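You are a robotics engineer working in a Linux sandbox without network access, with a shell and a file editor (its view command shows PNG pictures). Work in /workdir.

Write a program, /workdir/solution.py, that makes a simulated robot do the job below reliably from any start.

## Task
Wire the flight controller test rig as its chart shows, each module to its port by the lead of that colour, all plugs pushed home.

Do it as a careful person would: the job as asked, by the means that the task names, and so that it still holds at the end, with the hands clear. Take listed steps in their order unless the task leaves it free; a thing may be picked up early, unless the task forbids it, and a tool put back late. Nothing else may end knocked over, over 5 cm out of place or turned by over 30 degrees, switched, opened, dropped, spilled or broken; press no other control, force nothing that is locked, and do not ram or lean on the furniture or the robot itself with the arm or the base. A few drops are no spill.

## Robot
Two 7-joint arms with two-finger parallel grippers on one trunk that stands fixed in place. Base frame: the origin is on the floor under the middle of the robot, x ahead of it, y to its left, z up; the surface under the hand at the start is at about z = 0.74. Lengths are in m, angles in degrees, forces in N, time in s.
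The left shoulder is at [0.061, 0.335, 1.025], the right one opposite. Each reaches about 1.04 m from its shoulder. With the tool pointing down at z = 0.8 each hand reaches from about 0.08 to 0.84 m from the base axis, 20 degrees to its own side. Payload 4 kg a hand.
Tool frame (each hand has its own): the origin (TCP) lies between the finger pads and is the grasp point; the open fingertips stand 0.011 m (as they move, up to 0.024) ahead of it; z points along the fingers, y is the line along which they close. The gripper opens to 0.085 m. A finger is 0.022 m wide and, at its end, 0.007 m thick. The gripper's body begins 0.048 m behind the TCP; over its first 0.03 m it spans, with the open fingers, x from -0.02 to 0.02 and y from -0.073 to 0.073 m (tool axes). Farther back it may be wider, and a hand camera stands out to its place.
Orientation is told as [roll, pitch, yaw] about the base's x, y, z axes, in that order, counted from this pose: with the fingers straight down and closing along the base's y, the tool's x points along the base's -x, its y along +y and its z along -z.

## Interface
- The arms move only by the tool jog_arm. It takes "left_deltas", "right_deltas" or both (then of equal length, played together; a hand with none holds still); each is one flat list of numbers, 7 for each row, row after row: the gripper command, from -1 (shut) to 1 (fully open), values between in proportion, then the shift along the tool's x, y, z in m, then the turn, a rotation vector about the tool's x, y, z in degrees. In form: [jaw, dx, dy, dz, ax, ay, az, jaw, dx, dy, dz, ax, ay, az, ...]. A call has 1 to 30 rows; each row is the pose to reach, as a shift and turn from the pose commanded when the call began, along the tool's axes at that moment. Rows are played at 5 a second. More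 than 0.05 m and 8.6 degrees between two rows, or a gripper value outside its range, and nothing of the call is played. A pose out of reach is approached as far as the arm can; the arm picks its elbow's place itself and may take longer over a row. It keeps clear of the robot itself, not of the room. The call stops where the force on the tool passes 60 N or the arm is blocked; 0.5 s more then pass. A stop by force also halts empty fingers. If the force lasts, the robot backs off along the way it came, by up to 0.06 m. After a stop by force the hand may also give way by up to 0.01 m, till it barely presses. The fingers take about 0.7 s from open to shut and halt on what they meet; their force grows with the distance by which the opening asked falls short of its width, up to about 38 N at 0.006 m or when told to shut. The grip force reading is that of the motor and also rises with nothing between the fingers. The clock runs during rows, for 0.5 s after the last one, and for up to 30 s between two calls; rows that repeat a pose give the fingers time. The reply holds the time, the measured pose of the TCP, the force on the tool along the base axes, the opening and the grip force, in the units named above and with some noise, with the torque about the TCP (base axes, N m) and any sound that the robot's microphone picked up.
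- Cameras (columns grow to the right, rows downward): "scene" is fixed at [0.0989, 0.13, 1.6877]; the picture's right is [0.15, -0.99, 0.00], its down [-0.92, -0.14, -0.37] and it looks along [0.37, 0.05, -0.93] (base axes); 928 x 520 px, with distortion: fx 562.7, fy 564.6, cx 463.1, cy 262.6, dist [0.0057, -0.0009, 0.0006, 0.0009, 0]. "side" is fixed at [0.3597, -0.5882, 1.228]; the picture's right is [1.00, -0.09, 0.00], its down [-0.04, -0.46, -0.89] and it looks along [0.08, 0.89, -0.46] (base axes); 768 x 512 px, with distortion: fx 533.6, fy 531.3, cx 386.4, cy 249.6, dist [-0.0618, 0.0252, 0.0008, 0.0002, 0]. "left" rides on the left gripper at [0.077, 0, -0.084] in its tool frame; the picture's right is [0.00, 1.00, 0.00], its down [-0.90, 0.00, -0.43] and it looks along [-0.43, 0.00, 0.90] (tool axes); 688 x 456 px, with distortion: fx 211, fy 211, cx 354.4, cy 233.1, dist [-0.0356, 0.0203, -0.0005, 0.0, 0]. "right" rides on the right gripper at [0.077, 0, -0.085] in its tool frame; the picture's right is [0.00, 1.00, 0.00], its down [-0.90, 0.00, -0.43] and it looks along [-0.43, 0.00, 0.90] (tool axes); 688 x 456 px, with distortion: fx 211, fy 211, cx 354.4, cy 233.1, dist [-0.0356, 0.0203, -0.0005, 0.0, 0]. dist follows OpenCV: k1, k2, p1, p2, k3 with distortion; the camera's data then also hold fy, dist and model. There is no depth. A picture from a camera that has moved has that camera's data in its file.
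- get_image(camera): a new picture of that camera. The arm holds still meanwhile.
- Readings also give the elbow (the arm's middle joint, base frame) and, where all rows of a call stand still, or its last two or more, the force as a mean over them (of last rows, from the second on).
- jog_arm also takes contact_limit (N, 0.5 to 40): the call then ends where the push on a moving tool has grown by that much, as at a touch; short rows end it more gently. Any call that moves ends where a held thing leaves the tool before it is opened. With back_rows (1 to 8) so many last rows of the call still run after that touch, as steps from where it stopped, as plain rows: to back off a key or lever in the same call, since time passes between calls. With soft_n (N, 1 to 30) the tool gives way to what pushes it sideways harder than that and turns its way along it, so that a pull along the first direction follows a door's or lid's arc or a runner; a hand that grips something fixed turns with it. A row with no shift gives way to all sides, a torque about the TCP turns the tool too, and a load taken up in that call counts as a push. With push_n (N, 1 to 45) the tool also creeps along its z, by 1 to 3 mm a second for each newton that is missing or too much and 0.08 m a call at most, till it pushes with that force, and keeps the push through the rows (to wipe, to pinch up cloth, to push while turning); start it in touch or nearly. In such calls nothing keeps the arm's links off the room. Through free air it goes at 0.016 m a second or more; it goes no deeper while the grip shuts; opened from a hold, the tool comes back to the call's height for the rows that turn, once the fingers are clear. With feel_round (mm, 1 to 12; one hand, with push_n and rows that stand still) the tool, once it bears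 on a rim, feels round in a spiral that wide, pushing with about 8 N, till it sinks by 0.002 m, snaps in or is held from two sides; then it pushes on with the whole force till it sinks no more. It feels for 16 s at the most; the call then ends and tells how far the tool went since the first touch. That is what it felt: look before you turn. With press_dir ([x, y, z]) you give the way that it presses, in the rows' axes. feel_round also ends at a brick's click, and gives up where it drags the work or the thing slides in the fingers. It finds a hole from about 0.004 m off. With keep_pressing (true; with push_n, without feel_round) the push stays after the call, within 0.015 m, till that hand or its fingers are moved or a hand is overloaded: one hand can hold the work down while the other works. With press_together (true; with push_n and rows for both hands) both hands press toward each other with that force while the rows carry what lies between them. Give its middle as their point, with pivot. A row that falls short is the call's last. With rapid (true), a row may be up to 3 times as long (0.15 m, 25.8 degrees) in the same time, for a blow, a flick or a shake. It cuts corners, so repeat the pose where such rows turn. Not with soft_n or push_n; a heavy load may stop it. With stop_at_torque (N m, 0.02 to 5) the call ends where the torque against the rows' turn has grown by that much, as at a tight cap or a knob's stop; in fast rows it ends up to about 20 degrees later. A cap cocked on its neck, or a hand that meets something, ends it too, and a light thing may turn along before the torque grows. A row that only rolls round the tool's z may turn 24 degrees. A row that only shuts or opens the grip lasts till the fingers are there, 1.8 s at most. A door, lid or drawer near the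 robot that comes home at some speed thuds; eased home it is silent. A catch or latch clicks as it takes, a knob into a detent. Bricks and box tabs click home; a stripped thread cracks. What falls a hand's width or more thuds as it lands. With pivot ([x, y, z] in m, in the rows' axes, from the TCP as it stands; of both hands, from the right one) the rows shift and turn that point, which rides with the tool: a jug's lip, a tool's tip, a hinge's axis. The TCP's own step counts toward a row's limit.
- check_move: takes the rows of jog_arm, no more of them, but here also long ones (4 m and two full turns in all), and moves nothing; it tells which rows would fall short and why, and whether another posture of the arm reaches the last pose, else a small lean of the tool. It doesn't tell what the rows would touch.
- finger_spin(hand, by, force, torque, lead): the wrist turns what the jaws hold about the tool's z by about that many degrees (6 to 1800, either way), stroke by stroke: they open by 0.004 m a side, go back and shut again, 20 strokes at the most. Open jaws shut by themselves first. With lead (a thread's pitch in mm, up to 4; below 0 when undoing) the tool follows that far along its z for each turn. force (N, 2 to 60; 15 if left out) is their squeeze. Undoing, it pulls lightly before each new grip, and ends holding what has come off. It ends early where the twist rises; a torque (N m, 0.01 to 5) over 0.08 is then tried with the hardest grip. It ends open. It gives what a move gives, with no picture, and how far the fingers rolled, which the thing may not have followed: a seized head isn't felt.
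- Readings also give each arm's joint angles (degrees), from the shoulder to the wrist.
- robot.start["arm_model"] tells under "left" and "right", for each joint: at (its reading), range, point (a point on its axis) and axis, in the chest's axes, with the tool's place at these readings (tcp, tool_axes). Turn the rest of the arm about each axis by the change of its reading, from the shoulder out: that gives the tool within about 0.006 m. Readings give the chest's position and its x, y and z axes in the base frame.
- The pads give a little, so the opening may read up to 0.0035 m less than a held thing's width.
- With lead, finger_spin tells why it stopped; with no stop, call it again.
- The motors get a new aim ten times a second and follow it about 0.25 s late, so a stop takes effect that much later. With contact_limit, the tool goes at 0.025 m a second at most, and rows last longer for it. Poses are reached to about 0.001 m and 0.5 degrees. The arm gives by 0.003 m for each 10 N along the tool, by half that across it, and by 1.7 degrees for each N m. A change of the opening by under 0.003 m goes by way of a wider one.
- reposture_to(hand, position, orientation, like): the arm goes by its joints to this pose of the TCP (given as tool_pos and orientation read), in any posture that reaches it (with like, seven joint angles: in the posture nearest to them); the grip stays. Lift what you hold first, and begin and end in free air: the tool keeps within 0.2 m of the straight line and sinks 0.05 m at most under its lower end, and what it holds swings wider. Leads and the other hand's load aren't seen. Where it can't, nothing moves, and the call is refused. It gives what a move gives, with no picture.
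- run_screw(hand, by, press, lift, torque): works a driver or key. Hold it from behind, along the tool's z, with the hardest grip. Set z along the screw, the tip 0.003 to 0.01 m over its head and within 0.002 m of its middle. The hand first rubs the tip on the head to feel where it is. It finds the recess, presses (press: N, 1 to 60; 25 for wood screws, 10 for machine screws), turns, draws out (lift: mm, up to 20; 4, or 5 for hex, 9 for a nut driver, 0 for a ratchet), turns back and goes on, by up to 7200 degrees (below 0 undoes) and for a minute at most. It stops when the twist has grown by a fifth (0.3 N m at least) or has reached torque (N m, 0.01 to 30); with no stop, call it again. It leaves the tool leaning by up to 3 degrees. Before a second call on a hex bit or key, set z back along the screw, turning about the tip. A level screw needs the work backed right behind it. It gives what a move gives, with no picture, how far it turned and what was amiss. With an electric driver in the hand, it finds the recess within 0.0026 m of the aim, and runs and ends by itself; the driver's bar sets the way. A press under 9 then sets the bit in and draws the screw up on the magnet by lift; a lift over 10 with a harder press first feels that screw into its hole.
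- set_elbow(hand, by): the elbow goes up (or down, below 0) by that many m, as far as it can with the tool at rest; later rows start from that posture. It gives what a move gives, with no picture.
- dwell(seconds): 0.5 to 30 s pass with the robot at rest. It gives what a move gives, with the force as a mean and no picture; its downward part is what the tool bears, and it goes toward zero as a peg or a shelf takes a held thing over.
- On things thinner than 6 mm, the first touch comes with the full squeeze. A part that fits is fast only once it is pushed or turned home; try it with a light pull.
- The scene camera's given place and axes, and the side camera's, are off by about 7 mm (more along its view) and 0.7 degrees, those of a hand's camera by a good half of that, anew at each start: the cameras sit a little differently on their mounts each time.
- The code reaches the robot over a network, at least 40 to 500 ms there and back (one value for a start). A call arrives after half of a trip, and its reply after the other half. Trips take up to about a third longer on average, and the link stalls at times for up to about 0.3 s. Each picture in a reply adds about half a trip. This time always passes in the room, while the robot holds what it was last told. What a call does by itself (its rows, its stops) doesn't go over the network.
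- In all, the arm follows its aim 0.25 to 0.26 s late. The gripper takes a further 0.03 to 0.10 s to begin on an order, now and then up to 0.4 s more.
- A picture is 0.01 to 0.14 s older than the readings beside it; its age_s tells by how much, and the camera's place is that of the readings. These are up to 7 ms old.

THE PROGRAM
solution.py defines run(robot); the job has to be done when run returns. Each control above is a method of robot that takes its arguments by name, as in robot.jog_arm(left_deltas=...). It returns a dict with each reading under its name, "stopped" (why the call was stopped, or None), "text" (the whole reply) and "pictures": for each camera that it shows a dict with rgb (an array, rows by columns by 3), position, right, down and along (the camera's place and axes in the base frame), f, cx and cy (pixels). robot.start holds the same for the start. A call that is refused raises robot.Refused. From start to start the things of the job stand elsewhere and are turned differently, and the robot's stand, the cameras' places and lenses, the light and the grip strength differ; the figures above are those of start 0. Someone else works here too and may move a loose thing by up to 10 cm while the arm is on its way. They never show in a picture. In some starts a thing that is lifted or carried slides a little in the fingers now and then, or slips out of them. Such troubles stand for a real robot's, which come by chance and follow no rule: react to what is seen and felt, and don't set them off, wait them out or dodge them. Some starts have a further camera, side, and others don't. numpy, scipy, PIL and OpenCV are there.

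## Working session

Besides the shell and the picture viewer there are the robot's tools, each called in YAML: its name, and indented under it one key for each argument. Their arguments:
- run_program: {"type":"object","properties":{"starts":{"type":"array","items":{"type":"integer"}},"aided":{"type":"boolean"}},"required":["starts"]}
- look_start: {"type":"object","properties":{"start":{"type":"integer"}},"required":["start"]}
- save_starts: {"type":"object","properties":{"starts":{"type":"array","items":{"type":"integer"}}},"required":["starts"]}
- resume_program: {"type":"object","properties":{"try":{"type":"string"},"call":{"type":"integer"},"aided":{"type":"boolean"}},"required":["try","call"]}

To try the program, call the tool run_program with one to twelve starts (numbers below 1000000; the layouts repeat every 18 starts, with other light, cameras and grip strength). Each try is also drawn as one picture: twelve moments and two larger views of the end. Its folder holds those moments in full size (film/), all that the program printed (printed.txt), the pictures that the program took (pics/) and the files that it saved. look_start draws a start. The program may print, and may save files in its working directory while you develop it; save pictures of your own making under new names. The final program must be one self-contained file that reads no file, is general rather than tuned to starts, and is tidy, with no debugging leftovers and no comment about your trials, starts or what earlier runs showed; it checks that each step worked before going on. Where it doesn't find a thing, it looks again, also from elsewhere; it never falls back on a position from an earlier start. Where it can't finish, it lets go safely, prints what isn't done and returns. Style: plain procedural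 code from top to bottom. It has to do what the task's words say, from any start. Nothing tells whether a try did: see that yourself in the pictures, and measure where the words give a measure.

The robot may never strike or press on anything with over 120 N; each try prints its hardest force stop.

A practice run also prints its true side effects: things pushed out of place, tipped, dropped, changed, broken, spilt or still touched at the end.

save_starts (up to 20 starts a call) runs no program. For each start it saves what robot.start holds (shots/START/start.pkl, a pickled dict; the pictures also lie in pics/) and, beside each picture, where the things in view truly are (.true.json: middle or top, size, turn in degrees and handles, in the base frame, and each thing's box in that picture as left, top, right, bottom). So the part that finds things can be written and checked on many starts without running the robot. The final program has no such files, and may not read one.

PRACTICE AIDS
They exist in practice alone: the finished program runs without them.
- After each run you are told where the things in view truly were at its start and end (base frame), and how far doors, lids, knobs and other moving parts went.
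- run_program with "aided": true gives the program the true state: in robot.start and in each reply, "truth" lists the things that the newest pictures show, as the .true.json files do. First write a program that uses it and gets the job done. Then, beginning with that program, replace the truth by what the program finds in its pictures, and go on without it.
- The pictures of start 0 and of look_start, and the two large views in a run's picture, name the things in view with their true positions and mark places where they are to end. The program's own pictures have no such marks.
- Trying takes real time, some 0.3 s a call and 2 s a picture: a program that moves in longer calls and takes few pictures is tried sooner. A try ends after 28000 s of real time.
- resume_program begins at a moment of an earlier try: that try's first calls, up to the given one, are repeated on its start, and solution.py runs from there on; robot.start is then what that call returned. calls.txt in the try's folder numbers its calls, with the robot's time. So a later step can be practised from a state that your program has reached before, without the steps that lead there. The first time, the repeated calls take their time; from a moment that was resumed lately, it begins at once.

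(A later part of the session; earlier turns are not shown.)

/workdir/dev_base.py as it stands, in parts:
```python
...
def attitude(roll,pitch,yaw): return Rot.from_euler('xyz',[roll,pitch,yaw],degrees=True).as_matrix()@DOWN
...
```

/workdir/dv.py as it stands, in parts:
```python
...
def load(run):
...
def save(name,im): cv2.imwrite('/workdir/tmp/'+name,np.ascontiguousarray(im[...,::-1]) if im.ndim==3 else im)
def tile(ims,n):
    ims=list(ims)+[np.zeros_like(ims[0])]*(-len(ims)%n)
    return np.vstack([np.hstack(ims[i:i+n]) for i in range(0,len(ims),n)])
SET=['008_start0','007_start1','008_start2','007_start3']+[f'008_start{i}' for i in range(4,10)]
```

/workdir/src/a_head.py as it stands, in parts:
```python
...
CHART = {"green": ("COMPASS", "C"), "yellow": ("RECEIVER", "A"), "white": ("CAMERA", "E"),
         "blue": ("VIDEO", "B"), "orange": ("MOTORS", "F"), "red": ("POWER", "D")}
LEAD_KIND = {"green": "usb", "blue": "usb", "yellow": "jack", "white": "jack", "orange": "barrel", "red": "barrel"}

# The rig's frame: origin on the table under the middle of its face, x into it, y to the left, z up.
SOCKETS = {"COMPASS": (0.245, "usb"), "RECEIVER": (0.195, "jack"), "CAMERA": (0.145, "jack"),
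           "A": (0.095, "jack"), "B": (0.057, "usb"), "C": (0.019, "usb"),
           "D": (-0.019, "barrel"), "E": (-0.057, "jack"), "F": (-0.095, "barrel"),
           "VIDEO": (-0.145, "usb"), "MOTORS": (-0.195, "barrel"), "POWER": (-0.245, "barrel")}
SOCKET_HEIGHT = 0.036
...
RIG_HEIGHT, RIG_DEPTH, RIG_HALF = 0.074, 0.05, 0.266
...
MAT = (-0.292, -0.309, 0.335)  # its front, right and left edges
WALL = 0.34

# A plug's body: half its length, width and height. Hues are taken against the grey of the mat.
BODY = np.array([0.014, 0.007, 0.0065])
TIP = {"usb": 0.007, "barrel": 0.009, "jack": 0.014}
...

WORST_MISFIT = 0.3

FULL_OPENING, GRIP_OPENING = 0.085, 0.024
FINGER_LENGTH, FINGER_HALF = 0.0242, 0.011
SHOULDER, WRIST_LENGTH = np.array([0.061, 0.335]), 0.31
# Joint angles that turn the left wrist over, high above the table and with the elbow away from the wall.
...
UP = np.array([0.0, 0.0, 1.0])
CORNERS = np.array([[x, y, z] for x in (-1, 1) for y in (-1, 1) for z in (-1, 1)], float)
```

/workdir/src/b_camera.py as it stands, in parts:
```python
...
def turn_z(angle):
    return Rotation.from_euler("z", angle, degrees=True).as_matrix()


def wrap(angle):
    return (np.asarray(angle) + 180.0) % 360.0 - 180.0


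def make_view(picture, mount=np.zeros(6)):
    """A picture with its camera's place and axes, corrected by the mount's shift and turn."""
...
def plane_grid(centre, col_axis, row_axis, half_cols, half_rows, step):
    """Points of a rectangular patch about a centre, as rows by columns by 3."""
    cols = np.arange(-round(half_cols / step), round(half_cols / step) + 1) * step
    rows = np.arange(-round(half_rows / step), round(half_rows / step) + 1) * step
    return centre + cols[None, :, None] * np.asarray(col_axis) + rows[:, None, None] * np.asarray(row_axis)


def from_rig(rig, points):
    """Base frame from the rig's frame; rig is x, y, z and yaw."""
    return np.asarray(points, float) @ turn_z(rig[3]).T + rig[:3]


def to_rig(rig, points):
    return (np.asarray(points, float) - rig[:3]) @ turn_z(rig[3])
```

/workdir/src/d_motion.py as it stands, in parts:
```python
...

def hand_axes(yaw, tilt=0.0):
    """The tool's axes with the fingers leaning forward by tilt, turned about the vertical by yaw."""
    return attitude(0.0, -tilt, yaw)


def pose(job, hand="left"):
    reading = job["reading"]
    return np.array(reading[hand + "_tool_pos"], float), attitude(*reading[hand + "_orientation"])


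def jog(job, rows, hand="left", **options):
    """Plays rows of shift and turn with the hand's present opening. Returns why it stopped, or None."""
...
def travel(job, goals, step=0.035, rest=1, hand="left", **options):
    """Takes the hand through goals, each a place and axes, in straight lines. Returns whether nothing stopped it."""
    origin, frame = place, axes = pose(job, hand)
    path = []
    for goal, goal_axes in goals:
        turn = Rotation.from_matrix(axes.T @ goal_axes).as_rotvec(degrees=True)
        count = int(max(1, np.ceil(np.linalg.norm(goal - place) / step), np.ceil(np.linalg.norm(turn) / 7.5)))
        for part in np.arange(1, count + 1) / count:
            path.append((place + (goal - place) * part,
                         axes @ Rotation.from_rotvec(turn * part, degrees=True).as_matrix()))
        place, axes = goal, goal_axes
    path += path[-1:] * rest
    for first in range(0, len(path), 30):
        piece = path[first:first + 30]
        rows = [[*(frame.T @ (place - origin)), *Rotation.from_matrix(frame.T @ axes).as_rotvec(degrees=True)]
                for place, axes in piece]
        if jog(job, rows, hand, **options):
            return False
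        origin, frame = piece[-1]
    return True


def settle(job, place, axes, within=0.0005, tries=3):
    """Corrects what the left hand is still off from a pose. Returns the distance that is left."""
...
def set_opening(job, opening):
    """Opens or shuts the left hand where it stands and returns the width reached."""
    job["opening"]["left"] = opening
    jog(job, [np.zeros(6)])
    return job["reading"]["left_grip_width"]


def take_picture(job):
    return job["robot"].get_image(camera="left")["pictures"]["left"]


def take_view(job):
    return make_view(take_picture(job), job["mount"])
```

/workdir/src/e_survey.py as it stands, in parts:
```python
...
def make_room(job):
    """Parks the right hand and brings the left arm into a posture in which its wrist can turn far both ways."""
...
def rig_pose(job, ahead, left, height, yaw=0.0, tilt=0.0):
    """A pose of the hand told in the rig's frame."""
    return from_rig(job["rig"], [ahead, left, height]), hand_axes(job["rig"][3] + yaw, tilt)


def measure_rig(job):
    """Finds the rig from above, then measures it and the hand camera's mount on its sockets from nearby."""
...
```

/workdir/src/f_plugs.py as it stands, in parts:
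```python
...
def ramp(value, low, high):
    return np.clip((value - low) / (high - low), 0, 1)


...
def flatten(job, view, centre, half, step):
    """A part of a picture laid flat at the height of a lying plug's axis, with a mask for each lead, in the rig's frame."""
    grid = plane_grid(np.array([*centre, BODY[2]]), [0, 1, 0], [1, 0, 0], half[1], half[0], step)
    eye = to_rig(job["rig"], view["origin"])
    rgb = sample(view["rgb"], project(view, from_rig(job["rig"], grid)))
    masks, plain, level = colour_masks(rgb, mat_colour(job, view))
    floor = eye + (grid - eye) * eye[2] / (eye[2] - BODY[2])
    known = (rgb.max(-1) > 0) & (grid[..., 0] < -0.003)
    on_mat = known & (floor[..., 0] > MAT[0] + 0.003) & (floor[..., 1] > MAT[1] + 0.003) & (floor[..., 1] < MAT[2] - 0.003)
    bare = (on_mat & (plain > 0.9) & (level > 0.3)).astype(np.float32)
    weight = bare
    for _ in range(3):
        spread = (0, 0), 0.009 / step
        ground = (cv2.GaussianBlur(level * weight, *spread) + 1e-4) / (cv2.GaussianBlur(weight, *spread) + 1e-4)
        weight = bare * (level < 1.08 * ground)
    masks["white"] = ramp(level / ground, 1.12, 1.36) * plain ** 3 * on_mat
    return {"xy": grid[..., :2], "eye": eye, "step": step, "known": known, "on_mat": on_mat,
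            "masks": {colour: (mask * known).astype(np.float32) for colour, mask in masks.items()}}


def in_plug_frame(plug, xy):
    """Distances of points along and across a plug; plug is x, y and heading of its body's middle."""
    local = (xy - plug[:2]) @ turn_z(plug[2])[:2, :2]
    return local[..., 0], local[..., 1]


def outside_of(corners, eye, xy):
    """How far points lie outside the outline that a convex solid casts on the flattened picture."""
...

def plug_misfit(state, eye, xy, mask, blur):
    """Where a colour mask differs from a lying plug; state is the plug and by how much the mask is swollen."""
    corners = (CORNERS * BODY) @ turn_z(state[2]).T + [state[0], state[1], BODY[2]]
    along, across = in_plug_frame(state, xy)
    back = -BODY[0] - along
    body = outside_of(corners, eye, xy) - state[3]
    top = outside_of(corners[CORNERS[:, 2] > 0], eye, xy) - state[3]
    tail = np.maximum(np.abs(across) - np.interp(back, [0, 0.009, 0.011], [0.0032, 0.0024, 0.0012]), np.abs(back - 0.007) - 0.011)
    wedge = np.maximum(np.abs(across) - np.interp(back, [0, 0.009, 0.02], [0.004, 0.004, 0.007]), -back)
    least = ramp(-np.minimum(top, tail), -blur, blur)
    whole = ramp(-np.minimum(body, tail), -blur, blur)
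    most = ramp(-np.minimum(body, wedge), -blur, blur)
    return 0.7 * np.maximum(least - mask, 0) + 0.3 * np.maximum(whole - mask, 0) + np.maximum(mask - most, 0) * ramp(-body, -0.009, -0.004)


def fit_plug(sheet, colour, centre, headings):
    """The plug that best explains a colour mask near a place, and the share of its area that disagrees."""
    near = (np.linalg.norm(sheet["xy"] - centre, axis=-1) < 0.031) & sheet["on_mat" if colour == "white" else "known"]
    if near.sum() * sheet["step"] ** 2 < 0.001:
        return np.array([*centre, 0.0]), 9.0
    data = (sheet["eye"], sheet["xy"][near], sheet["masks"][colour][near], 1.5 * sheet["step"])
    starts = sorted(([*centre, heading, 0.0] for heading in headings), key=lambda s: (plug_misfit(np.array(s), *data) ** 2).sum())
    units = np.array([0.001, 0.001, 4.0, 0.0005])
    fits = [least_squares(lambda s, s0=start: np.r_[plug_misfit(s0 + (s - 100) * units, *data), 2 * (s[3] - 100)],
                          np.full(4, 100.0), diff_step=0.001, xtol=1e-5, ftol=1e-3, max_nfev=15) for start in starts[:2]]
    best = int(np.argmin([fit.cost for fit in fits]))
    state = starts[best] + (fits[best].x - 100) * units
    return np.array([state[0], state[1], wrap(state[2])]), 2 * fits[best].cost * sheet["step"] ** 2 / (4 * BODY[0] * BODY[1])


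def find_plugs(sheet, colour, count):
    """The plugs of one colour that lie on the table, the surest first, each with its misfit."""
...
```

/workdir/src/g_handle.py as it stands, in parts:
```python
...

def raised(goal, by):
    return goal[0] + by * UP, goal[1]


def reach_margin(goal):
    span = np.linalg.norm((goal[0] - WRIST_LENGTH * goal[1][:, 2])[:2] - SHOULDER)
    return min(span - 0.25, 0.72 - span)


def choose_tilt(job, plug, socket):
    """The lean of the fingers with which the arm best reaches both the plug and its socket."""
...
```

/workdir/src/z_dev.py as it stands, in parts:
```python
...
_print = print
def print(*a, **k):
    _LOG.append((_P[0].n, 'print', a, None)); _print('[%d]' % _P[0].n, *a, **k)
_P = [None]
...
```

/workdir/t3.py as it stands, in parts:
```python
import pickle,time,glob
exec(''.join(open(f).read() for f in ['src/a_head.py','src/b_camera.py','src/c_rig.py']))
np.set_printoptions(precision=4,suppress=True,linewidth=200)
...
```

View /workdir/tmp/m.png

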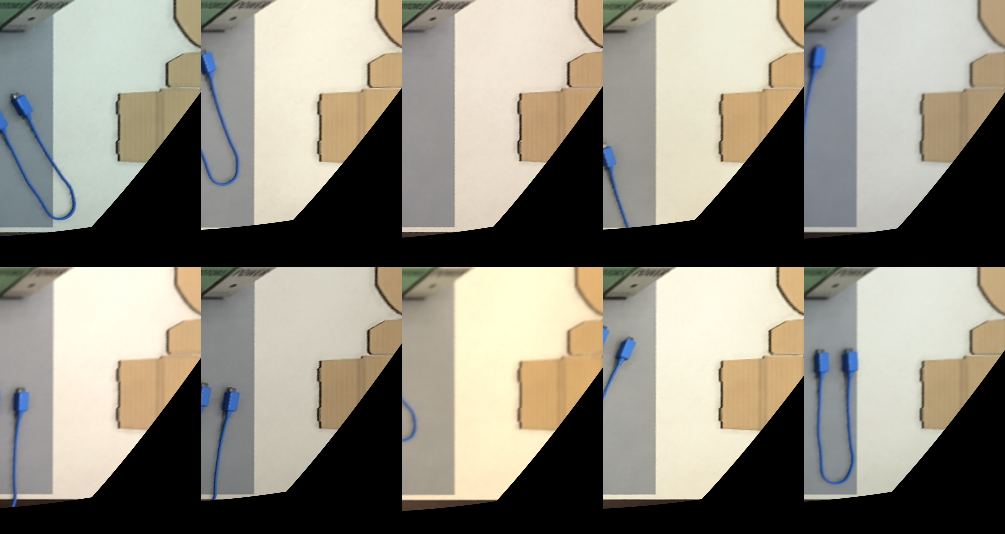

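```bash
cd /workdir; mkdir -p old; mv src/g_handle.py src/x_back.py src/x_hang.py old/; cp src/x_run.py old/x_run_naive.py
python3 - <<'E'
import re
p='src/a_head.py'; s=open(p).read()
s=s.replace('''LEAD_KIND = {"green": "usb", "blue": "usb", "yellow": "jack", "white": "jack", "orange": "barrel", "red": "barrel"}
''','''ORDER = ("red", "orange", "green", "white", "yellow", "blue")
''')
s=s.replace('''WALL = 0.34
''','''TABLE = (-0.298, -0.395)  # the front edge, and where the next workplace begins on the right
WALL = 0.34
''')
s=s.replace('''WORST_MISFIT = 0.3
''','''WORST_MISFIT = 0.3
# A lead lies in a V with legs this long, and drags its other plug along once the two are this far apart.
LEG, TAUT = 0.178, 0.29
''')
s=s.replace('''SHOULDER, WRIST_LENGTH''','''# The hand's outline by distance behind the fingertips: how far it stands out ahead, to the camera's side and sideways.
OUTLINE = np.array([[0.0, 0.011, 0.011, 0.020], [0.03, 0.011, 0.011, 0.022], [0.045, 0.018, 0.018, 0.042],
                    [0.08, 0.02, 0.02, 0.062], [0.085, 0.02, 0.11, 0.067], [0.11, 0.04, 0.11, 0.067],
                    [0.13, 0.045, 0.11, 0.05], [0.35, 0.06, 0.11, 0.06]])
SHOULDER, WRIST_LENGTH''')
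open(p,'w').write(s)

p='src/d_motion.py'; s=open(p).read()
s=s.replace('''def hand_axes(yaw, tilt=0.0):
    """The tool's axes with the fingers leaning forward by tilt, turned about the vertical by yaw."""
    return attitude(0.0, -tilt, yaw)''','''def hand_axes(yaw, tilt=0.0, lean=0.0):
    """The tool's axes with the fingers pointing ahead by tilt and to the left by lean, turned about the vertical by yaw."""
    return attitude(lean, -tilt, yaw)''')
s=s.replace('Returns whether nothing stopped it.','Returns whether it got there.')
s=s.replace('''        if jog(job, rows, hand, **options):
            return False
        origin, frame = piece[-1]
    return True
''','''        stopped = jog(job, rows, hand, **options)
        origin, frame = piece[-1]
        place, axes = pose(job, hand)
        if stopped or np.linalg.norm(place - origin) > 0.008 or Rotation.from_matrix(axes.T @ frame).magnitude() > 0.06:
            return False
    return True
''')
s+='''

def raised(goal, by):
    return goal[0] + by * UP, goal[1]


def above(job, goal, height):
    """A pose, raised if need be to this height of the tool over the table."""
    return raised(goal, max(0.0, job["rig"][2] + height - goal[0][2]))
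'''
open(p,'w').write(s)

p='src/f_plugs.py'; s=open(p).read()
s=s.replace('''    known = (rgb.max(-1) > 0) & (grid[..., 0] < -0.003)
''','''    known = (rgb.max(-1) > 0) & (grid[..., 0] < -0.003) & (floor[..., 0] > TABLE[0]) & (floor[..., 1] > TABLE[1])
    for name in job["wired"]:
        corners = CORNERS * BODY + [-BODY[0], SOCKETS[name][0], SOCKET_HEIGHT]
        known &= outside_of(corners, eye, grid[..., :2].reshape(-1, 2)).reshape(known.shape) > 0.003
''')
s=s.replace('''def in_plug_frame(plug, xy):''','''def other_masks(sheet, colour):
    return np.max([mask for other, mask in sheet["masks"].items() if other != colour], axis=0)


def in_plug_frame(plug, xy):''')
s=s.replace('def plug_misfit(state, eye, xy, mask, blur):','def plug_misfit(state, eye, xy, mask, hidden, blur):')
s=s.replace('''    return 0.7 * np.maximum(least - mask, 0) + 0.3 * np.maximum(whole - mask, 0) + np.maximum(mask - most, 0) * ramp(-body, -0.009, -0.004)''',
'''    missing = 0.7 * np.maximum(least - mask, 0) + 0.3 * np.maximum(whole - mask, 0)
    return missing * (1 - 0.6 * hidden) + np.maximum(mask - most, 0) * ramp(-body, -0.009, -0.004)''')
s=s.replace('''    data = (sheet["eye"], sheet["xy"][near], sheet["masks"][colour][near], 1.5 * sheet["step"])''',
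'''    data = (sheet["eye"], sheet["xy"][near], sheet["masks"][colour][near], other_masks(sheet, colour)[near], 1.5 * sheet["step"])''')
s+='''

def look_up(sheet, field, xy):
    """The values of a map of the sheet at these places."""
    cells = np.rint((xy - sheet["xy"][0, 0]) / sheet["step"]).astype(int)
    return field[np.clip(cells[..., 0], 0, field.shape[0] - 1), np.clip(cells[..., 1], 0, field.shape[1] - 1)]


def draw(sheet, outlines):
    """A map of the sheet that marks what lies within these outlines."""
    marked = np.zeros(sheet["known"].shape, np.uint8)
    for outline in outlines:
        cells = np.rint((np.array(outline) - sheet["xy"][0, 0]) / sheet["step"]).astype(np.int32)
        cv2.fillPoly(marked, [np.ascontiguousarray(cells[:, ::-1])], 1)
    return marked > 0


def distance_to(sheet, marked):
    return np.minimum(cv2.distanceTransform((~marked).astype(np.uint8), cv2.DIST_L2, 5), 1e4) * sheet["step"]


def plug_outline(plug):
    corners = np.array([[0.014, 0.007], [0.024, 0.0], [0.014, -0.007], [-0.014, -0.007], [-0.028, 0.0], [-0.014, 0.007]])
    return plug[:2] + corners @ turn_z(plug[2])[:2, :2].T


def survey(job):
    """Looks at the mat from above and returns its flattened picture and the loose plugs of each lead, left one first."""
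    travel(job, [above(job, pose(job), 0.13), rig_pose(job, -0.135, 0.0, 0.245)], rest=2)
    sheet = flatten(job, take_view(job), (-0.16, -0.03), (0.16, 0.38), 0.001)
    loose = {}
    for colour, names in CHART.items():
        count = len(set(names) - job["wired"])
        loose[colour] = sorted((plug for plug, _ in find_plugs(sheet, colour, count)), key=lambda plug: -plug[1])
    return sheet, loose
'''
open(p,'w').write(s)
E
cat > src/g_grip.py <<'E'


# ---------------------------------------------------------------- choosing a grip

def fixed_things(job):
    """Points on the rig's face, the wall and the plugs that are home, in the base frame."""
    face = plane_grid(np.array([0.0, 0.0, 0.046]), [0, 1, 0], UP, RIG_HALF, 0.03, 0.006)
    wall = plane_grid(np.array([-0.15, WALL, 0.18]), [1, 0, 0], UP, 0.27, 0.18, 0.015)
    plugs = [CORNERS * BODY + [-BODY[0] - back, SOCKETS[name][0], SOCKET_HEIGHT] for name in job["wired"] for back in (0, 0.01)]
    return from_rig(job["rig"], np.vstack([face.reshape(-1, 3), wall.reshape(-1, 3), *plugs]))


def clearance(things, goal):
    """How far the hand, opened for a plug, stays from these points."""
    x, y, z = ((things - goal[0]) @ goal[1]).T
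    behind = FINGER_LENGTH - z
    ahead, camera, side = (np.interp(behind, OUTLINE[:, 0], column) for column in OUTLINE.T[1:])
    return np.max([-x - ahead, x - camera, np.abs(y) - side, -behind], axis=0).min()


def reach_margin(goal):
    """How far a pose near the table lies within the ring that the left arm reaches."""
    span = np.linalg.norm((goal[0] - WRIST_LENGTH * goal[1][:, 2])[:2] - SHOULDER)
    return min(span - 0.245, 0.72 - span)


def grip_pose(job, plug, grip):
    """The hand's pose about a lying plug, with the fingertips just over the height of a lying cable."""
    axes = hand_axes(job["rig"][3] + plug[2] + grip["turn"], grip["tilt"], grip["lean"])
    tips = np.array([*plug[:2], 0.004 + FINGER_HALF * abs(np.sin(np.radians(grip["tilt"])))])
    return from_rig(job["rig"], tips + grip["along"] * turn_z(plug[2])[:, 0]) - FINGER_LENGTH * axes[:, 2], axes


def can_plug_in(grip):
    return grip["turn"] == 0 and -0.008 < grip["along"] < -0.003 and grip["tilt"] > -7


def find_grips(job, sheet, loose, colour, plug):
    """The grips on a lying plug that the arm reaches and that hit nothing fixed, each with a cost for what lies in its way."""
    things, cables = fixed_things(job), other_masks(sheet, colour)
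    neighbours = draw(sheet, [plug_outline(other) for other in sum(loose.values(), []) if np.linalg.norm(other[:2] - plug[:2]) > 0.009])
    lengthwise, crosswise = turn_z(plug[2]).T[:2, :2]
    turn = 0 if abs(plug[2]) < 135 else 180
    grips = []
    for along, along_cost in ((-0.0035, 0.0), (-0.007, 0.4), (0.004, 1.0), (-0.014, 1.5), (0.013, 1.5)):
        patch = plane_grid(plug[:2] + along * lengthwise, lengthwise, crosswise, 0.012, 0.021, 0.001)
        cable, block = look_up(sheet, cables, patch), look_up(sheet, neighbours, patch)
        clutter = 12 * ramp(block.sum(), 0, 25) + 3 * ramp(cable.sum(), 10, 90) + 8 * ramp(cable[17:26].sum(), 4, 20)
        for tilt, lean in ((7, 0), (0, 0), (14, 0), (-6, 0), (21, 0), (-14, 0), (7, 8), (0, 8), (7, -8)):
            grip = {"turn": turn, "along": along, "tilt": tilt, "lean": lean}
            goal = grip_pose(job, plug, grip)
            room, reach = clearance(things, goal), reach_margin(goal)
            if room > 0.002 and reach > 0:
                tight = 2 * ramp(-room, -0.009, -0.002) + 2 * ramp(-reach, -0.025, 0.0)
                grips.append({**grip, "cost": float(clutter + along_cost + tight + 0.03 * abs(tilt - 6) + 0.05 * abs(lean))})
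    return grips
E
cat > src/h_plan.py <<'E'


# ---------------------------------------------------------------- planning the next move

def sockets_of(colour):
    """A lead's two sockets, the left one first."""
    return sorted(CHART[colour], key=lambda name: -SOCKETS[name][0])


def homes_of(colour):
    return np.array([[-BODY[0], SOCKETS[name][0]] for name in sockets_of(colour)])


def bend_of(places):
    """Where a lead's bend comes to lie; places are those of its left and its right plug."""
    span = places[..., 0, :] - places[..., 1, :]
    width = np.maximum(np.linalg.norm(span, axis=-1, keepdims=True), 1e-6)
    return places.mean(-2) + span[..., ::-1] * [-1, 1] / width * np.sqrt(np.maximum(LEG ** 2 - width ** 2 / 4, 0))


def loop_outline(colour):
    """The part of the mat that a lead covers once both its plugs are home."""
    (_, left), (_, right) = homes_of(colour)
    depth, middle = bend_of(homes_of(colour))
    return [(0, left), (-0.06, left), (depth, middle + 0.015), (depth, middle - 0.015), (-0.06, right), (0, right)]


def points_between(start, end, count):
    return start[..., None, :] + (end - start)[..., None, :] * np.linspace(0.1, 1, count)[:, None]


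def cost_maps(job, sheet, loose, colour, reserved):
    """What it costs to have a lead's plug lie, stay or be dragged at each place, and its cable lie there.

    The loops of the reserved leads are still to be laid and must not come to lie over this lead."""
    x, y = np.moveaxis(sheet["xy"], -1, 0)
    others = [other for other in CHART if other != colour and loose[other]]
    any_cable = distance_to(sheet, other_masks(sheet, colour) > 0.4)
    loose_cable = distance_to(sheet, sum((sheet["masks"][other] for other in others), 0 * x) > 0.4)
    loose_plug = distance_to(sheet, draw(sheet, [plug_outline(plug) for other in others for plug in loose[other]]))
    loops = draw(sheet, [loop_outline(other) for other in reserved])
    from_loops = distance_to(sheet, loops) - distance_to(sheet, ~loops)
    span = np.linalg.norm(from_rig(job["rig"], np.dstack([x, y, 0 * x]))[..., :2] - SHOULDER, axis=-1)
    right_end = MAT[1] if colour == "white" else TABLE[1]
    crowded = 5 * ramp(-any_cable, -0.028, -0.008) ** 2 + 8 * ramp(-loose_plug, -0.04, -0.015) ** 2
    awkward = (4 * ramp(x, -0.08, -0.03) + 6 * ramp(y, 0.24, 0.28) + 15 * ramp(-x, 0.235, 0.285)
               + 10 * ramp(right_end - y, -0.045, -0.01) + 10 * ramp(-span, -0.275, -0.215) + 10 * ramp(span, 0.69, 0.76))
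    return {"lie": crowded + awkward,
            "stay": 15 * ramp(-from_loops, -0.04, -0.02) + 60 * np.maximum(-from_loops, 0),
            "drag": 12 * ramp(-loose_cable, -0.03, -0.01) + 2 * ramp(-any_cable, -0.02, -0.005),
            "cable": (25 * ramp(-loose_plug, -0.025, -0.005) + 4 * ramp(-loose_cable, -0.015, -0.005) + 3 * (from_loops < 0)
                      + 10 * ramp(y, WALL - 0.02, WALL + 0.02) + 10 * ramp(x, -0.03, 0.0) + 3 * ramp(right_end - y, 0.0, 0.03))}


def try_moves(sheet, maps, places, home, side, targets, to_socket):
    """The plugs' places, which of them are home, and the cost, if one plug of a lead is taken to each of the targets."""
    held, partner, anchored = places[..., side, :], places[..., 1 - side, :], home[..., 1 - side]
    apart = np.linalg.norm(partner - targets, axis=-1)
    dragged = np.where(anchored, 0.0, np.maximum(apart - TAUT, 0))
    landing = partner + (targets - partner) * (dragged / np.maximum(apart, 1e-6))[..., None]
    after = np.stack(np.broadcast_arrays(targets, landing)[::1 - 2 * side], -2)
    now_home = np.stack(np.broadcast_arrays(to_socket, anchored)[::1 - 2 * side], -1)
    bend = bend_of(after)
    cable = look_up(sheet, maps["cable"], points_between(after, bend[..., None, :], 9)).mean((-1, -2))
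    sweep = look_up(sheet, maps["drag"], points_between(partner, landing, 6)).max(-1) * ramp(dragged, 0, 0.03) + 8 * dragged
    stirred = (look_up(sheet, maps["lie"], landing) + 0.5) * ramp(apart, 0.1, TAUT) * (1 + ramp(dragged, 0, 0.05))
    spot = np.where(to_socket, 0.0, look_up(sheet, maps["lie"], targets))
    crossed = 20 * ramp(after[..., 1, 1] - after[..., 0, 1], -0.045, -0.015)
    pushed = 15 * np.maximum(bend_of(places)[..., 0] - bend[..., 0] - 0.03, 0)
    cost = 1 + spot + 2 * cable + crossed + pushed + np.where(anchored, 0.0, sweep + stirred) + np.linalg.norm(targets - held, axis=-1)
    return after, now_home, cost + 1000 * (home[..., side] | (anchored & (apart > 0.26)))


def plan_move(job, sheet, loose, colour, reserved):
    """The best next move of a lead, looking two moves ahead: into its sockets, or out of the reserved loops if there are any."""
    names, homes, maps = sockets_of(colour), homes_of(colour), cost_maps(job, sheet, loose, colour, reserved)
    home = np.array([name in job["wired"] for name in names])
    lying = list(loose[colour])
    plugs = [np.array([*place, 0.0]) if is_home else lying.pop(0) for place, is_home in zip(homes, home)]
    places = np.array(plugs)[:, :2]
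    spots = plane_grid(np.array([-0.165, -0.06]), [0, 1], [1, 0], 0.31, 0.09, 0.01).reshape(-1, 2)
    spots = spots[look_up(sheet, maps["lie"], spots) < 8]
    to_socket = np.arange(len(spots) + 1) == len(spots)

    def outlook(places, home):
        work = np.where(home, 0.0, 3 + np.linalg.norm(places - homes, axis=-1) / 0.04)
        return (look_up(sheet, maps["stay"], places) + (0.15 if reserved else 1.0) * work).sum(-1)

    grips = [[] if is_home else find_grips(job, sheet, loose, colour, plug) for plug, is_home in zip(plugs, home)]
    grip_cost = [min([grip["cost"] for grip in found], default=50.0) + 4 * sum(
        other == colour and np.linalg.norm(place - plug[:2]) < 0.02 for other, place in job["failed"]) for found, plug in zip(grips, plugs)]
    plug_cost = [min([grip["cost"] for grip in found if can_plug_in(grip)], default=50.0)
                 - min([grip["cost"] for grip in found], default=0.0) for found in grips]
    best = None
    for side in (0, 1):
        if not grips[side]:
            continue
        targets, next_targets = (np.vstack([spots, homes[end]]) for end in (side, 1 - side))
        after, now_home, cost = try_moves(sheet, maps, places, home, side, targets, to_socket)
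        cost = cost + grip_cost[side] + plug_cost[side] * to_socket
        value = cost + outlook(after, now_home)
        kept = np.union1d(np.argsort(value)[:150], [len(spots)])
        last, last_home, last_cost = try_moves(sheet, maps, after[kept, None], now_home[kept, None], 1 - side, next_targets, to_socket)
        unmoved = np.linalg.norm(after[kept, 1 - side] - places[1 - side], axis=-1) < 0.02
        last_cost = last_cost + unmoved[:, None] * (grip_cost[1 - side] + plug_cost[1 - side] * to_socket)
        value[kept] = np.minimum(value[kept], cost[kept] + (last_cost + outlook(last, last_home)).min(1))
        choice, refuge = int(value.argmin()), int(cost[:-1].argmin())
        if best is None or value[choice] < best["value"]:
            best = {"colour": colour, "plug": plugs[side], "socket": names[side] if to_socket[choice] else None,
                    "spot": lying_pose(after[refuge if to_socket[choice] else choice], side),
                    "value": float(value[choice]), "gain": float(outlook(places, home) - value[choice]), "after": after[choice]}
    return best


def lying_pose(places, side):
    """The place and heading in which one of a lead's plugs lies at ease."""
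    bend = bend_of(places)
    direction = 0.7 * places[side] + 0.3 * places.mean(0) - bend
    return np.array([*places[side], np.clip(np.degrees(np.arctan2(direction[1], direction[0])), -90, 90)])


def choose_move(job, sheet, loose):
    """The next move: loose leads are taken out from where the next lead's loop will lie, then that lead is plugged in."""
    open_leads = [colour for colour in ORDER if not set(CHART[colour]) <= job["wired"]]
    seen = [colour for colour in open_leads if len(loose[colour]) == len(set(CHART[colour]) - job["wired"])]
    for colour in seen:
        room = distance_to(sheet, draw(sheet, [loop_outline(colour)]))
        moves = [plan_move(job, sheet, loose, other, open_leads[:open_leads.index(other)]) for other in seen[seen.index(colour) + 1:]
                 if look_up(sheet, room, np.array(loose[other])[:, :2]).min() < 0.025]
        moves = [move for move in moves if move and move["gain"] > 1]
        move = min(moves, key=lambda move: move["value"]) if moves else plan_move(job, sheet, loose, colour, [])
        if move:
            return move
    return None
E
cat > src/i_handle.py <<'E'


# ---------------------------------------------------------------- handling a plug

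def held_pose(job, ahead, left, height, heading=0.0):
    """The hand's pose that puts the held plug's middle level at a place in the rig's frame."""
    axes = hand_axes(job["rig"][3] + heading, job["held"]["tilt"])
    return from_rig(job["rig"], [ahead, left, height]) - axes @ job["held"]["offset"], axes


def best_grip(job, sheet, loose, move, plug):
    """The cheapest grip on a plug with which the arm also reaches the move's end."""
    def cost(grip):
        end = (-0.02, SOCKETS[move["socket"]][0], 0.06, 0.0) if move["socket"] else (*move["spot"][:2], 0.03, move["spot"][2])
        unfit = move["socket"] is not None and not can_plug_in(grip)
        return grip["cost"] + 5 * ramp(-reach_margin(rig_pose(job, *end, grip["tilt"])), -0.025, 0.01) + 5 * unfit
    return min(find_grips(job, sheet, loose, move["colour"], plug), key=cost, default=None)


def pick_up(job, sheet, loose, move):
    """Looks at a plug from close by, takes it, and returns whether the fingers hold just that plug."""
    colour, plug = move["colour"], move["plug"]
    grip = best_grip(job, sheet, loose, move, plug)
    for _ in range(3):
        hover = raised(grip_pose(job, plug, grip), 0.055)
        if not travel(job, [above(job, pose(job), 0.13), raised(hover, 0.05), hover], rest=2):
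            return False
        sheet = flatten(job, take_view(job), plug[:2], (0.06, 0.06), 0.0007)
        seen, misfit = fit_plug(sheet, colour, plug[:2], [plug[2], plug[2] + 180])
        grip = best_grip(job, sheet, loose, move, seen)
        print("hover", seen, round(misfit, 2), grip and [round(v, 3) for v in grip.values()])
        if misfit > WORST_MISFIT or grip is None:
            return False
        moved, plug = np.linalg.norm(seen[:2] - plug[:2]) > 0.008 or abs(wrap(seen[2] - plug[2])) > 15, seen
        if not moved:
            break
    else:
        return False
    goal = grip_pose(job, plug, grip)
    if not (travel(job, [raised(goal, 0.055), raised(goal, 0.035)], step=0.02, rest=0) and travel(job, [goal], step=0.005, contact_limit=10)):
        print("blocked", pose(job)[0] - goal[0])
        return False
    settle(job, *goal, within=0.001, tries=1)
    width = set_opening(job, 0.0)
    if not 0.012 < width < 0.0158:
        print("width", width)
        set_opening(job, GRIP_OPENING)
        return False
    place, axes = pose(job)
    job["held"] = {**grip, "width": width, "offset": axes.T @ (from_rig(job["rig"], [*plug[:2], BODY[2]]) - place) * [1, 0, 1]}
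    return True


def still_held(job):
    return job["reading"]["left_grip_width"] > 0.011


def lay_down(job, spot):
    """Lays the held plug on the mat, coming from its cable's side so that the cable trails behind it."""
    things, hand_heading = fixed_things(job), np.clip(wrap(spot[2] + job["held"]["turn"] * np.sign(-spot[2] - 0.1)), -110, 110)
    for heading in hand_heading * np.linspace(1, 0, 6):
        goal = held_pose(job, *spot[:2], BODY[2] + 0.0005, heading)
        if clearance(things, goal) > 0.008 and reach_margin(goal) > 0.005:
            break
    behind = goal[0] - 0.025 * turn_z(spot[2])[:, 0], goal[1]
    over = above(job, behind if clearance(things, behind) > 0.008 and reach_margin(behind) > 0.005 else goal, 0.125)
    if travel(job, [above(job, pose(job), 0.125), over, raised(over, -0.04), raised(goal, 0.025)], step=0.025) and still_held(job):
        travel(job, [goal], step=0.005, contact_limit=6)
    elif still_held(job):
        print("fell short", job["reading"]["stopped"], job["reading"]["left_joint angles"])
        travel(job, [raised(pose(job), goal[0][2] - pose(job)[0][2])], step=0.005, contact_limit=6)


def gap_to_home(job):
    place, axes = pose(job)
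    return -to_rig(job["rig"], place + axes @ job["held"]["offset"])[0] - BODY[0]


def plug_in(job, socket):
    """Pushes the held plug into a socket, feeling for it if need be. Returns whether it snapped home."""
    left, kind = SOCKETS[socket]
    over = held_pose(job, -0.06, left, SOCKET_HEIGHT + 0.01)
    before = held_pose(job, -BODY[0] - TIP[kind] - 0.005, left, SOCKET_HEIGHT)
    if not travel(job, [above(job, pose(job), 0.125), above(job, over, 0.125), over], step=0.025, rest=2) or not still_held(job):
        print("carry", job["reading"]["stopped"], job["reading"]["left_joint angles"])
        return False
    take_picture(job)
    for feel in (False, True):
        travel(job, [before], step=0.01)
        settle(job, *before)
        count = len(job["heard"])
        if feel:
            inward = pose(job)[1].T @ turn_z(job["rig"][3])[:, 0]
            jog(job, [np.zeros(6)] * 3, push_n=18, feel_round=5, press_dir=inward.tolist())
        else:
            travel(job, [held_pose(job, -BODY[0] + 0.013, left, SOCKET_HEIGHT)], step=0.0025, rest=2, contact_limit=18)
        print("push", socket, job["held"]["width"], round(gap_to_home(job), 4), job["heard"][count:])
        if any("snap" in line for line in job["heard"][count:]):
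            return True
    travel(job, [before, over], step=0.01)
    return False


def make_move(job, sheet, loose, move):
    """Takes a plug to its socket or to a spot on the mat, and leaves the hand open and raised."""
    if not pick_up(job, sheet, loose, move):
        job["failed"].append((move["colour"], move["plug"][:2]))
    elif move["socket"] and can_plug_in(job["held"]) and plug_in(job, move["socket"]):
        job["wired"].add(move["socket"])
    elif still_held(job):
        lay_down(job, move["spot"])
    if job["held"]:
        set_opening(job, GRIP_OPENING)
        job["held"] = None
E
cat > src/x_run.py <<'E'


def run(robot):
    job = {"robot": robot, "reading": robot.start, "opening": {"left": FULL_OPENING, "right": FULL_OPENING},
           "heard": [], "mount": np.zeros(6), "rig": None, "held": None, "wired": set(), "failed": []}
    make_room(job)
    measure_rig(job)
    job["opening"]["left"] = GRIP_OPENING
    idle = 0
    for _ in range(36):
        sheet, loose = survey(job)
        print("state", set(job["wired"]), list(job["failed"]), loose)
        if len(job["wired"]) == len(SOCKETS) or idle > 1:
            break
        move = choose_move(job, sheet, loose)
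        print("move", move)
        idle = 0 if move else idle + 1
        if move:
            make_move(job, sheet, loose, move)
    for left in (0.21, 0.07, -0.07, -0.21):
        travel(job, [rig_pose(job, 0.0, left, 0.14)], rest=2)
        take_picture(job)
    travel(job, [rig_pose(job, -0.135, 0.0, 0.3)])
    print("END", len(job["wired"]), [h for h in job["heard"] if "snap" not in h], len(job["failed"]))
E
python3 - <<'E'
p='/workdir/src/z_dev.py'; s=open(p).read()
s=s.replace("""_print('[%d]' % _P[0].n, *a, **k)""","""
    if a and isinstance(a[0], str) and a[0] == 'END': _print('[%d]' % _P[0].n, *a, **k)""")
open(p,'w').write(s)
E
cat > t15.py <<'E'
# plan offline with the V model
from dv import *
COL={'red':(220,40,40),'orange':(240,130,30),'green':(40,170,70),'white':(240,240,240),'yellow':(240,210,30),'blue':(40,90,220)}
rows=[]
for r in SET[int(sys.argv[1]):int(sys.argv[2])]:
    L,pics,rig,mount=load(r); job={'rig':rig,'wired':set(),'failed':[]}
    sheet=flatten(job,make_view(pics[7],mount),(-0.16,-0.03),(0.16,0.38),0.001)
    loose={c:sorted((p for p,_ in find_plugs(sheet,c,2)),key=lambda p:-p[1]) for c in CHART}
    line=[];ims=[]
    for k in range(34):
        if len(job['wired'])==12: break
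        t0=time.time(); m=choose_move(job,sheet,loose)
        if m is None: line.append('NONE'); break
        c=m['colour']; A=m['after']
        if m['socket']: job['wired'].add(m['socket'])
        line.append(f"{c[0].upper()}{m['socket'][:4] if m['socket'] else (m['spot']*[-100,100,1]).round().astype(int).tolist()}:{m['value']:.0f}".replace(' ',''))
        loose[c]=[lying_pose(A,s) for s in (0,1) if sockets_of(c)[s] not in job['wired']]
        mk=draw(sheet,[plug_outline(p) for p in loose[c]]).astype(np.uint8)
        pts=np.rint((np.array([A[0],bend_of(A),A[1]])-sheet['xy'][0,0])/0.001).astype(np.int32)[:,::-1]
        cv2.polylines(mk,[np.ascontiguousarray(pts)],False,1,3); sheet['masks'][c]=mk.astype(np.float32)
        im=np.full(mk.shape+(3,),70,np.uint8)
        for cc in CHART: im[sheet['masks'][cc]>0.4]=COL[cc]
        ims.append(cv2.resize(im[::-1,::-1],None,fx=0.4,fy=0.4,interpolation=cv2.INTER_AREA))
    print(r,len(line),round(time.time()-t0,1),' '.join(line)); rows+=ims+[ims[0]*0]*(-len(ims)%6)
save('m.png',tile(rows,6))
E
time python3 t15.py 0 3
```

```text
008_start0 17 0.6 Y[24,-17,-65]:12 Y[15,-4,-16]:7 RD:13 RPOWE:2 O[16,-10,-45]:22 O[8,-3,-34]:13 OMOTO:4 OF:1 W[20,16,-58]:6 GCOMP:7 GC:1 WE:6 WCAME:1 YRECE:5 YA:1 BB:4 BVIDE:1
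007_start1 17 0.7 B[8,-28,-26]:5 B[15,-22,55]:4 Y[20,-26,-59]:8 Y[20,0,37]:5 RPOWE:5 RD:1 O[22,-17,-66]:17 OF:3 OMOTO:1 GCOMP:7 GC:3 WCAME:3 WE:1 YRECE:7 YA:1 BB:6 BVIDE:2
008_start2 34 1.3 B[8,-33,-31]:11 B[14,-25,48]:4 Y[16,-21,-17]:8 Y[22,-16,64]:5 R[10,-10,10]:15 R[10,-5,6]:14 R[10,-5,6]:14 R[10,-5,6]:14 R[10,-5,6]:14 R[10,-5,6]:14 R[10,-5,6]:14 R[10,-5,6]:14 R[10,-5,6]:14 R[10,-5,6]:14 R[10,-5,6]:14 R[10,-5,6]:14 R[10,-5,6]:14 R[10,-5,6]:14 R[10,-5,6]:14 R[10,-5,6]:14 R[10,-5,6]:14 R[10,-5,6]:14 R[10,-5,6]:14 R[10,-5,6]:14 R[10,-5,6]:14 R[10,-5,6]:14 R[10,-5,6]:14 R[10,-5,6]:14 R[10,-5,6]:14 R[10,-5,6]:14 R[10,-5,6]:14 R[10,-5,6]:14 R[10,-5,6]:14 R[10,-5,6]:14
real	1m25.117s
user	1m9.712s
sys	0m9.587s
```

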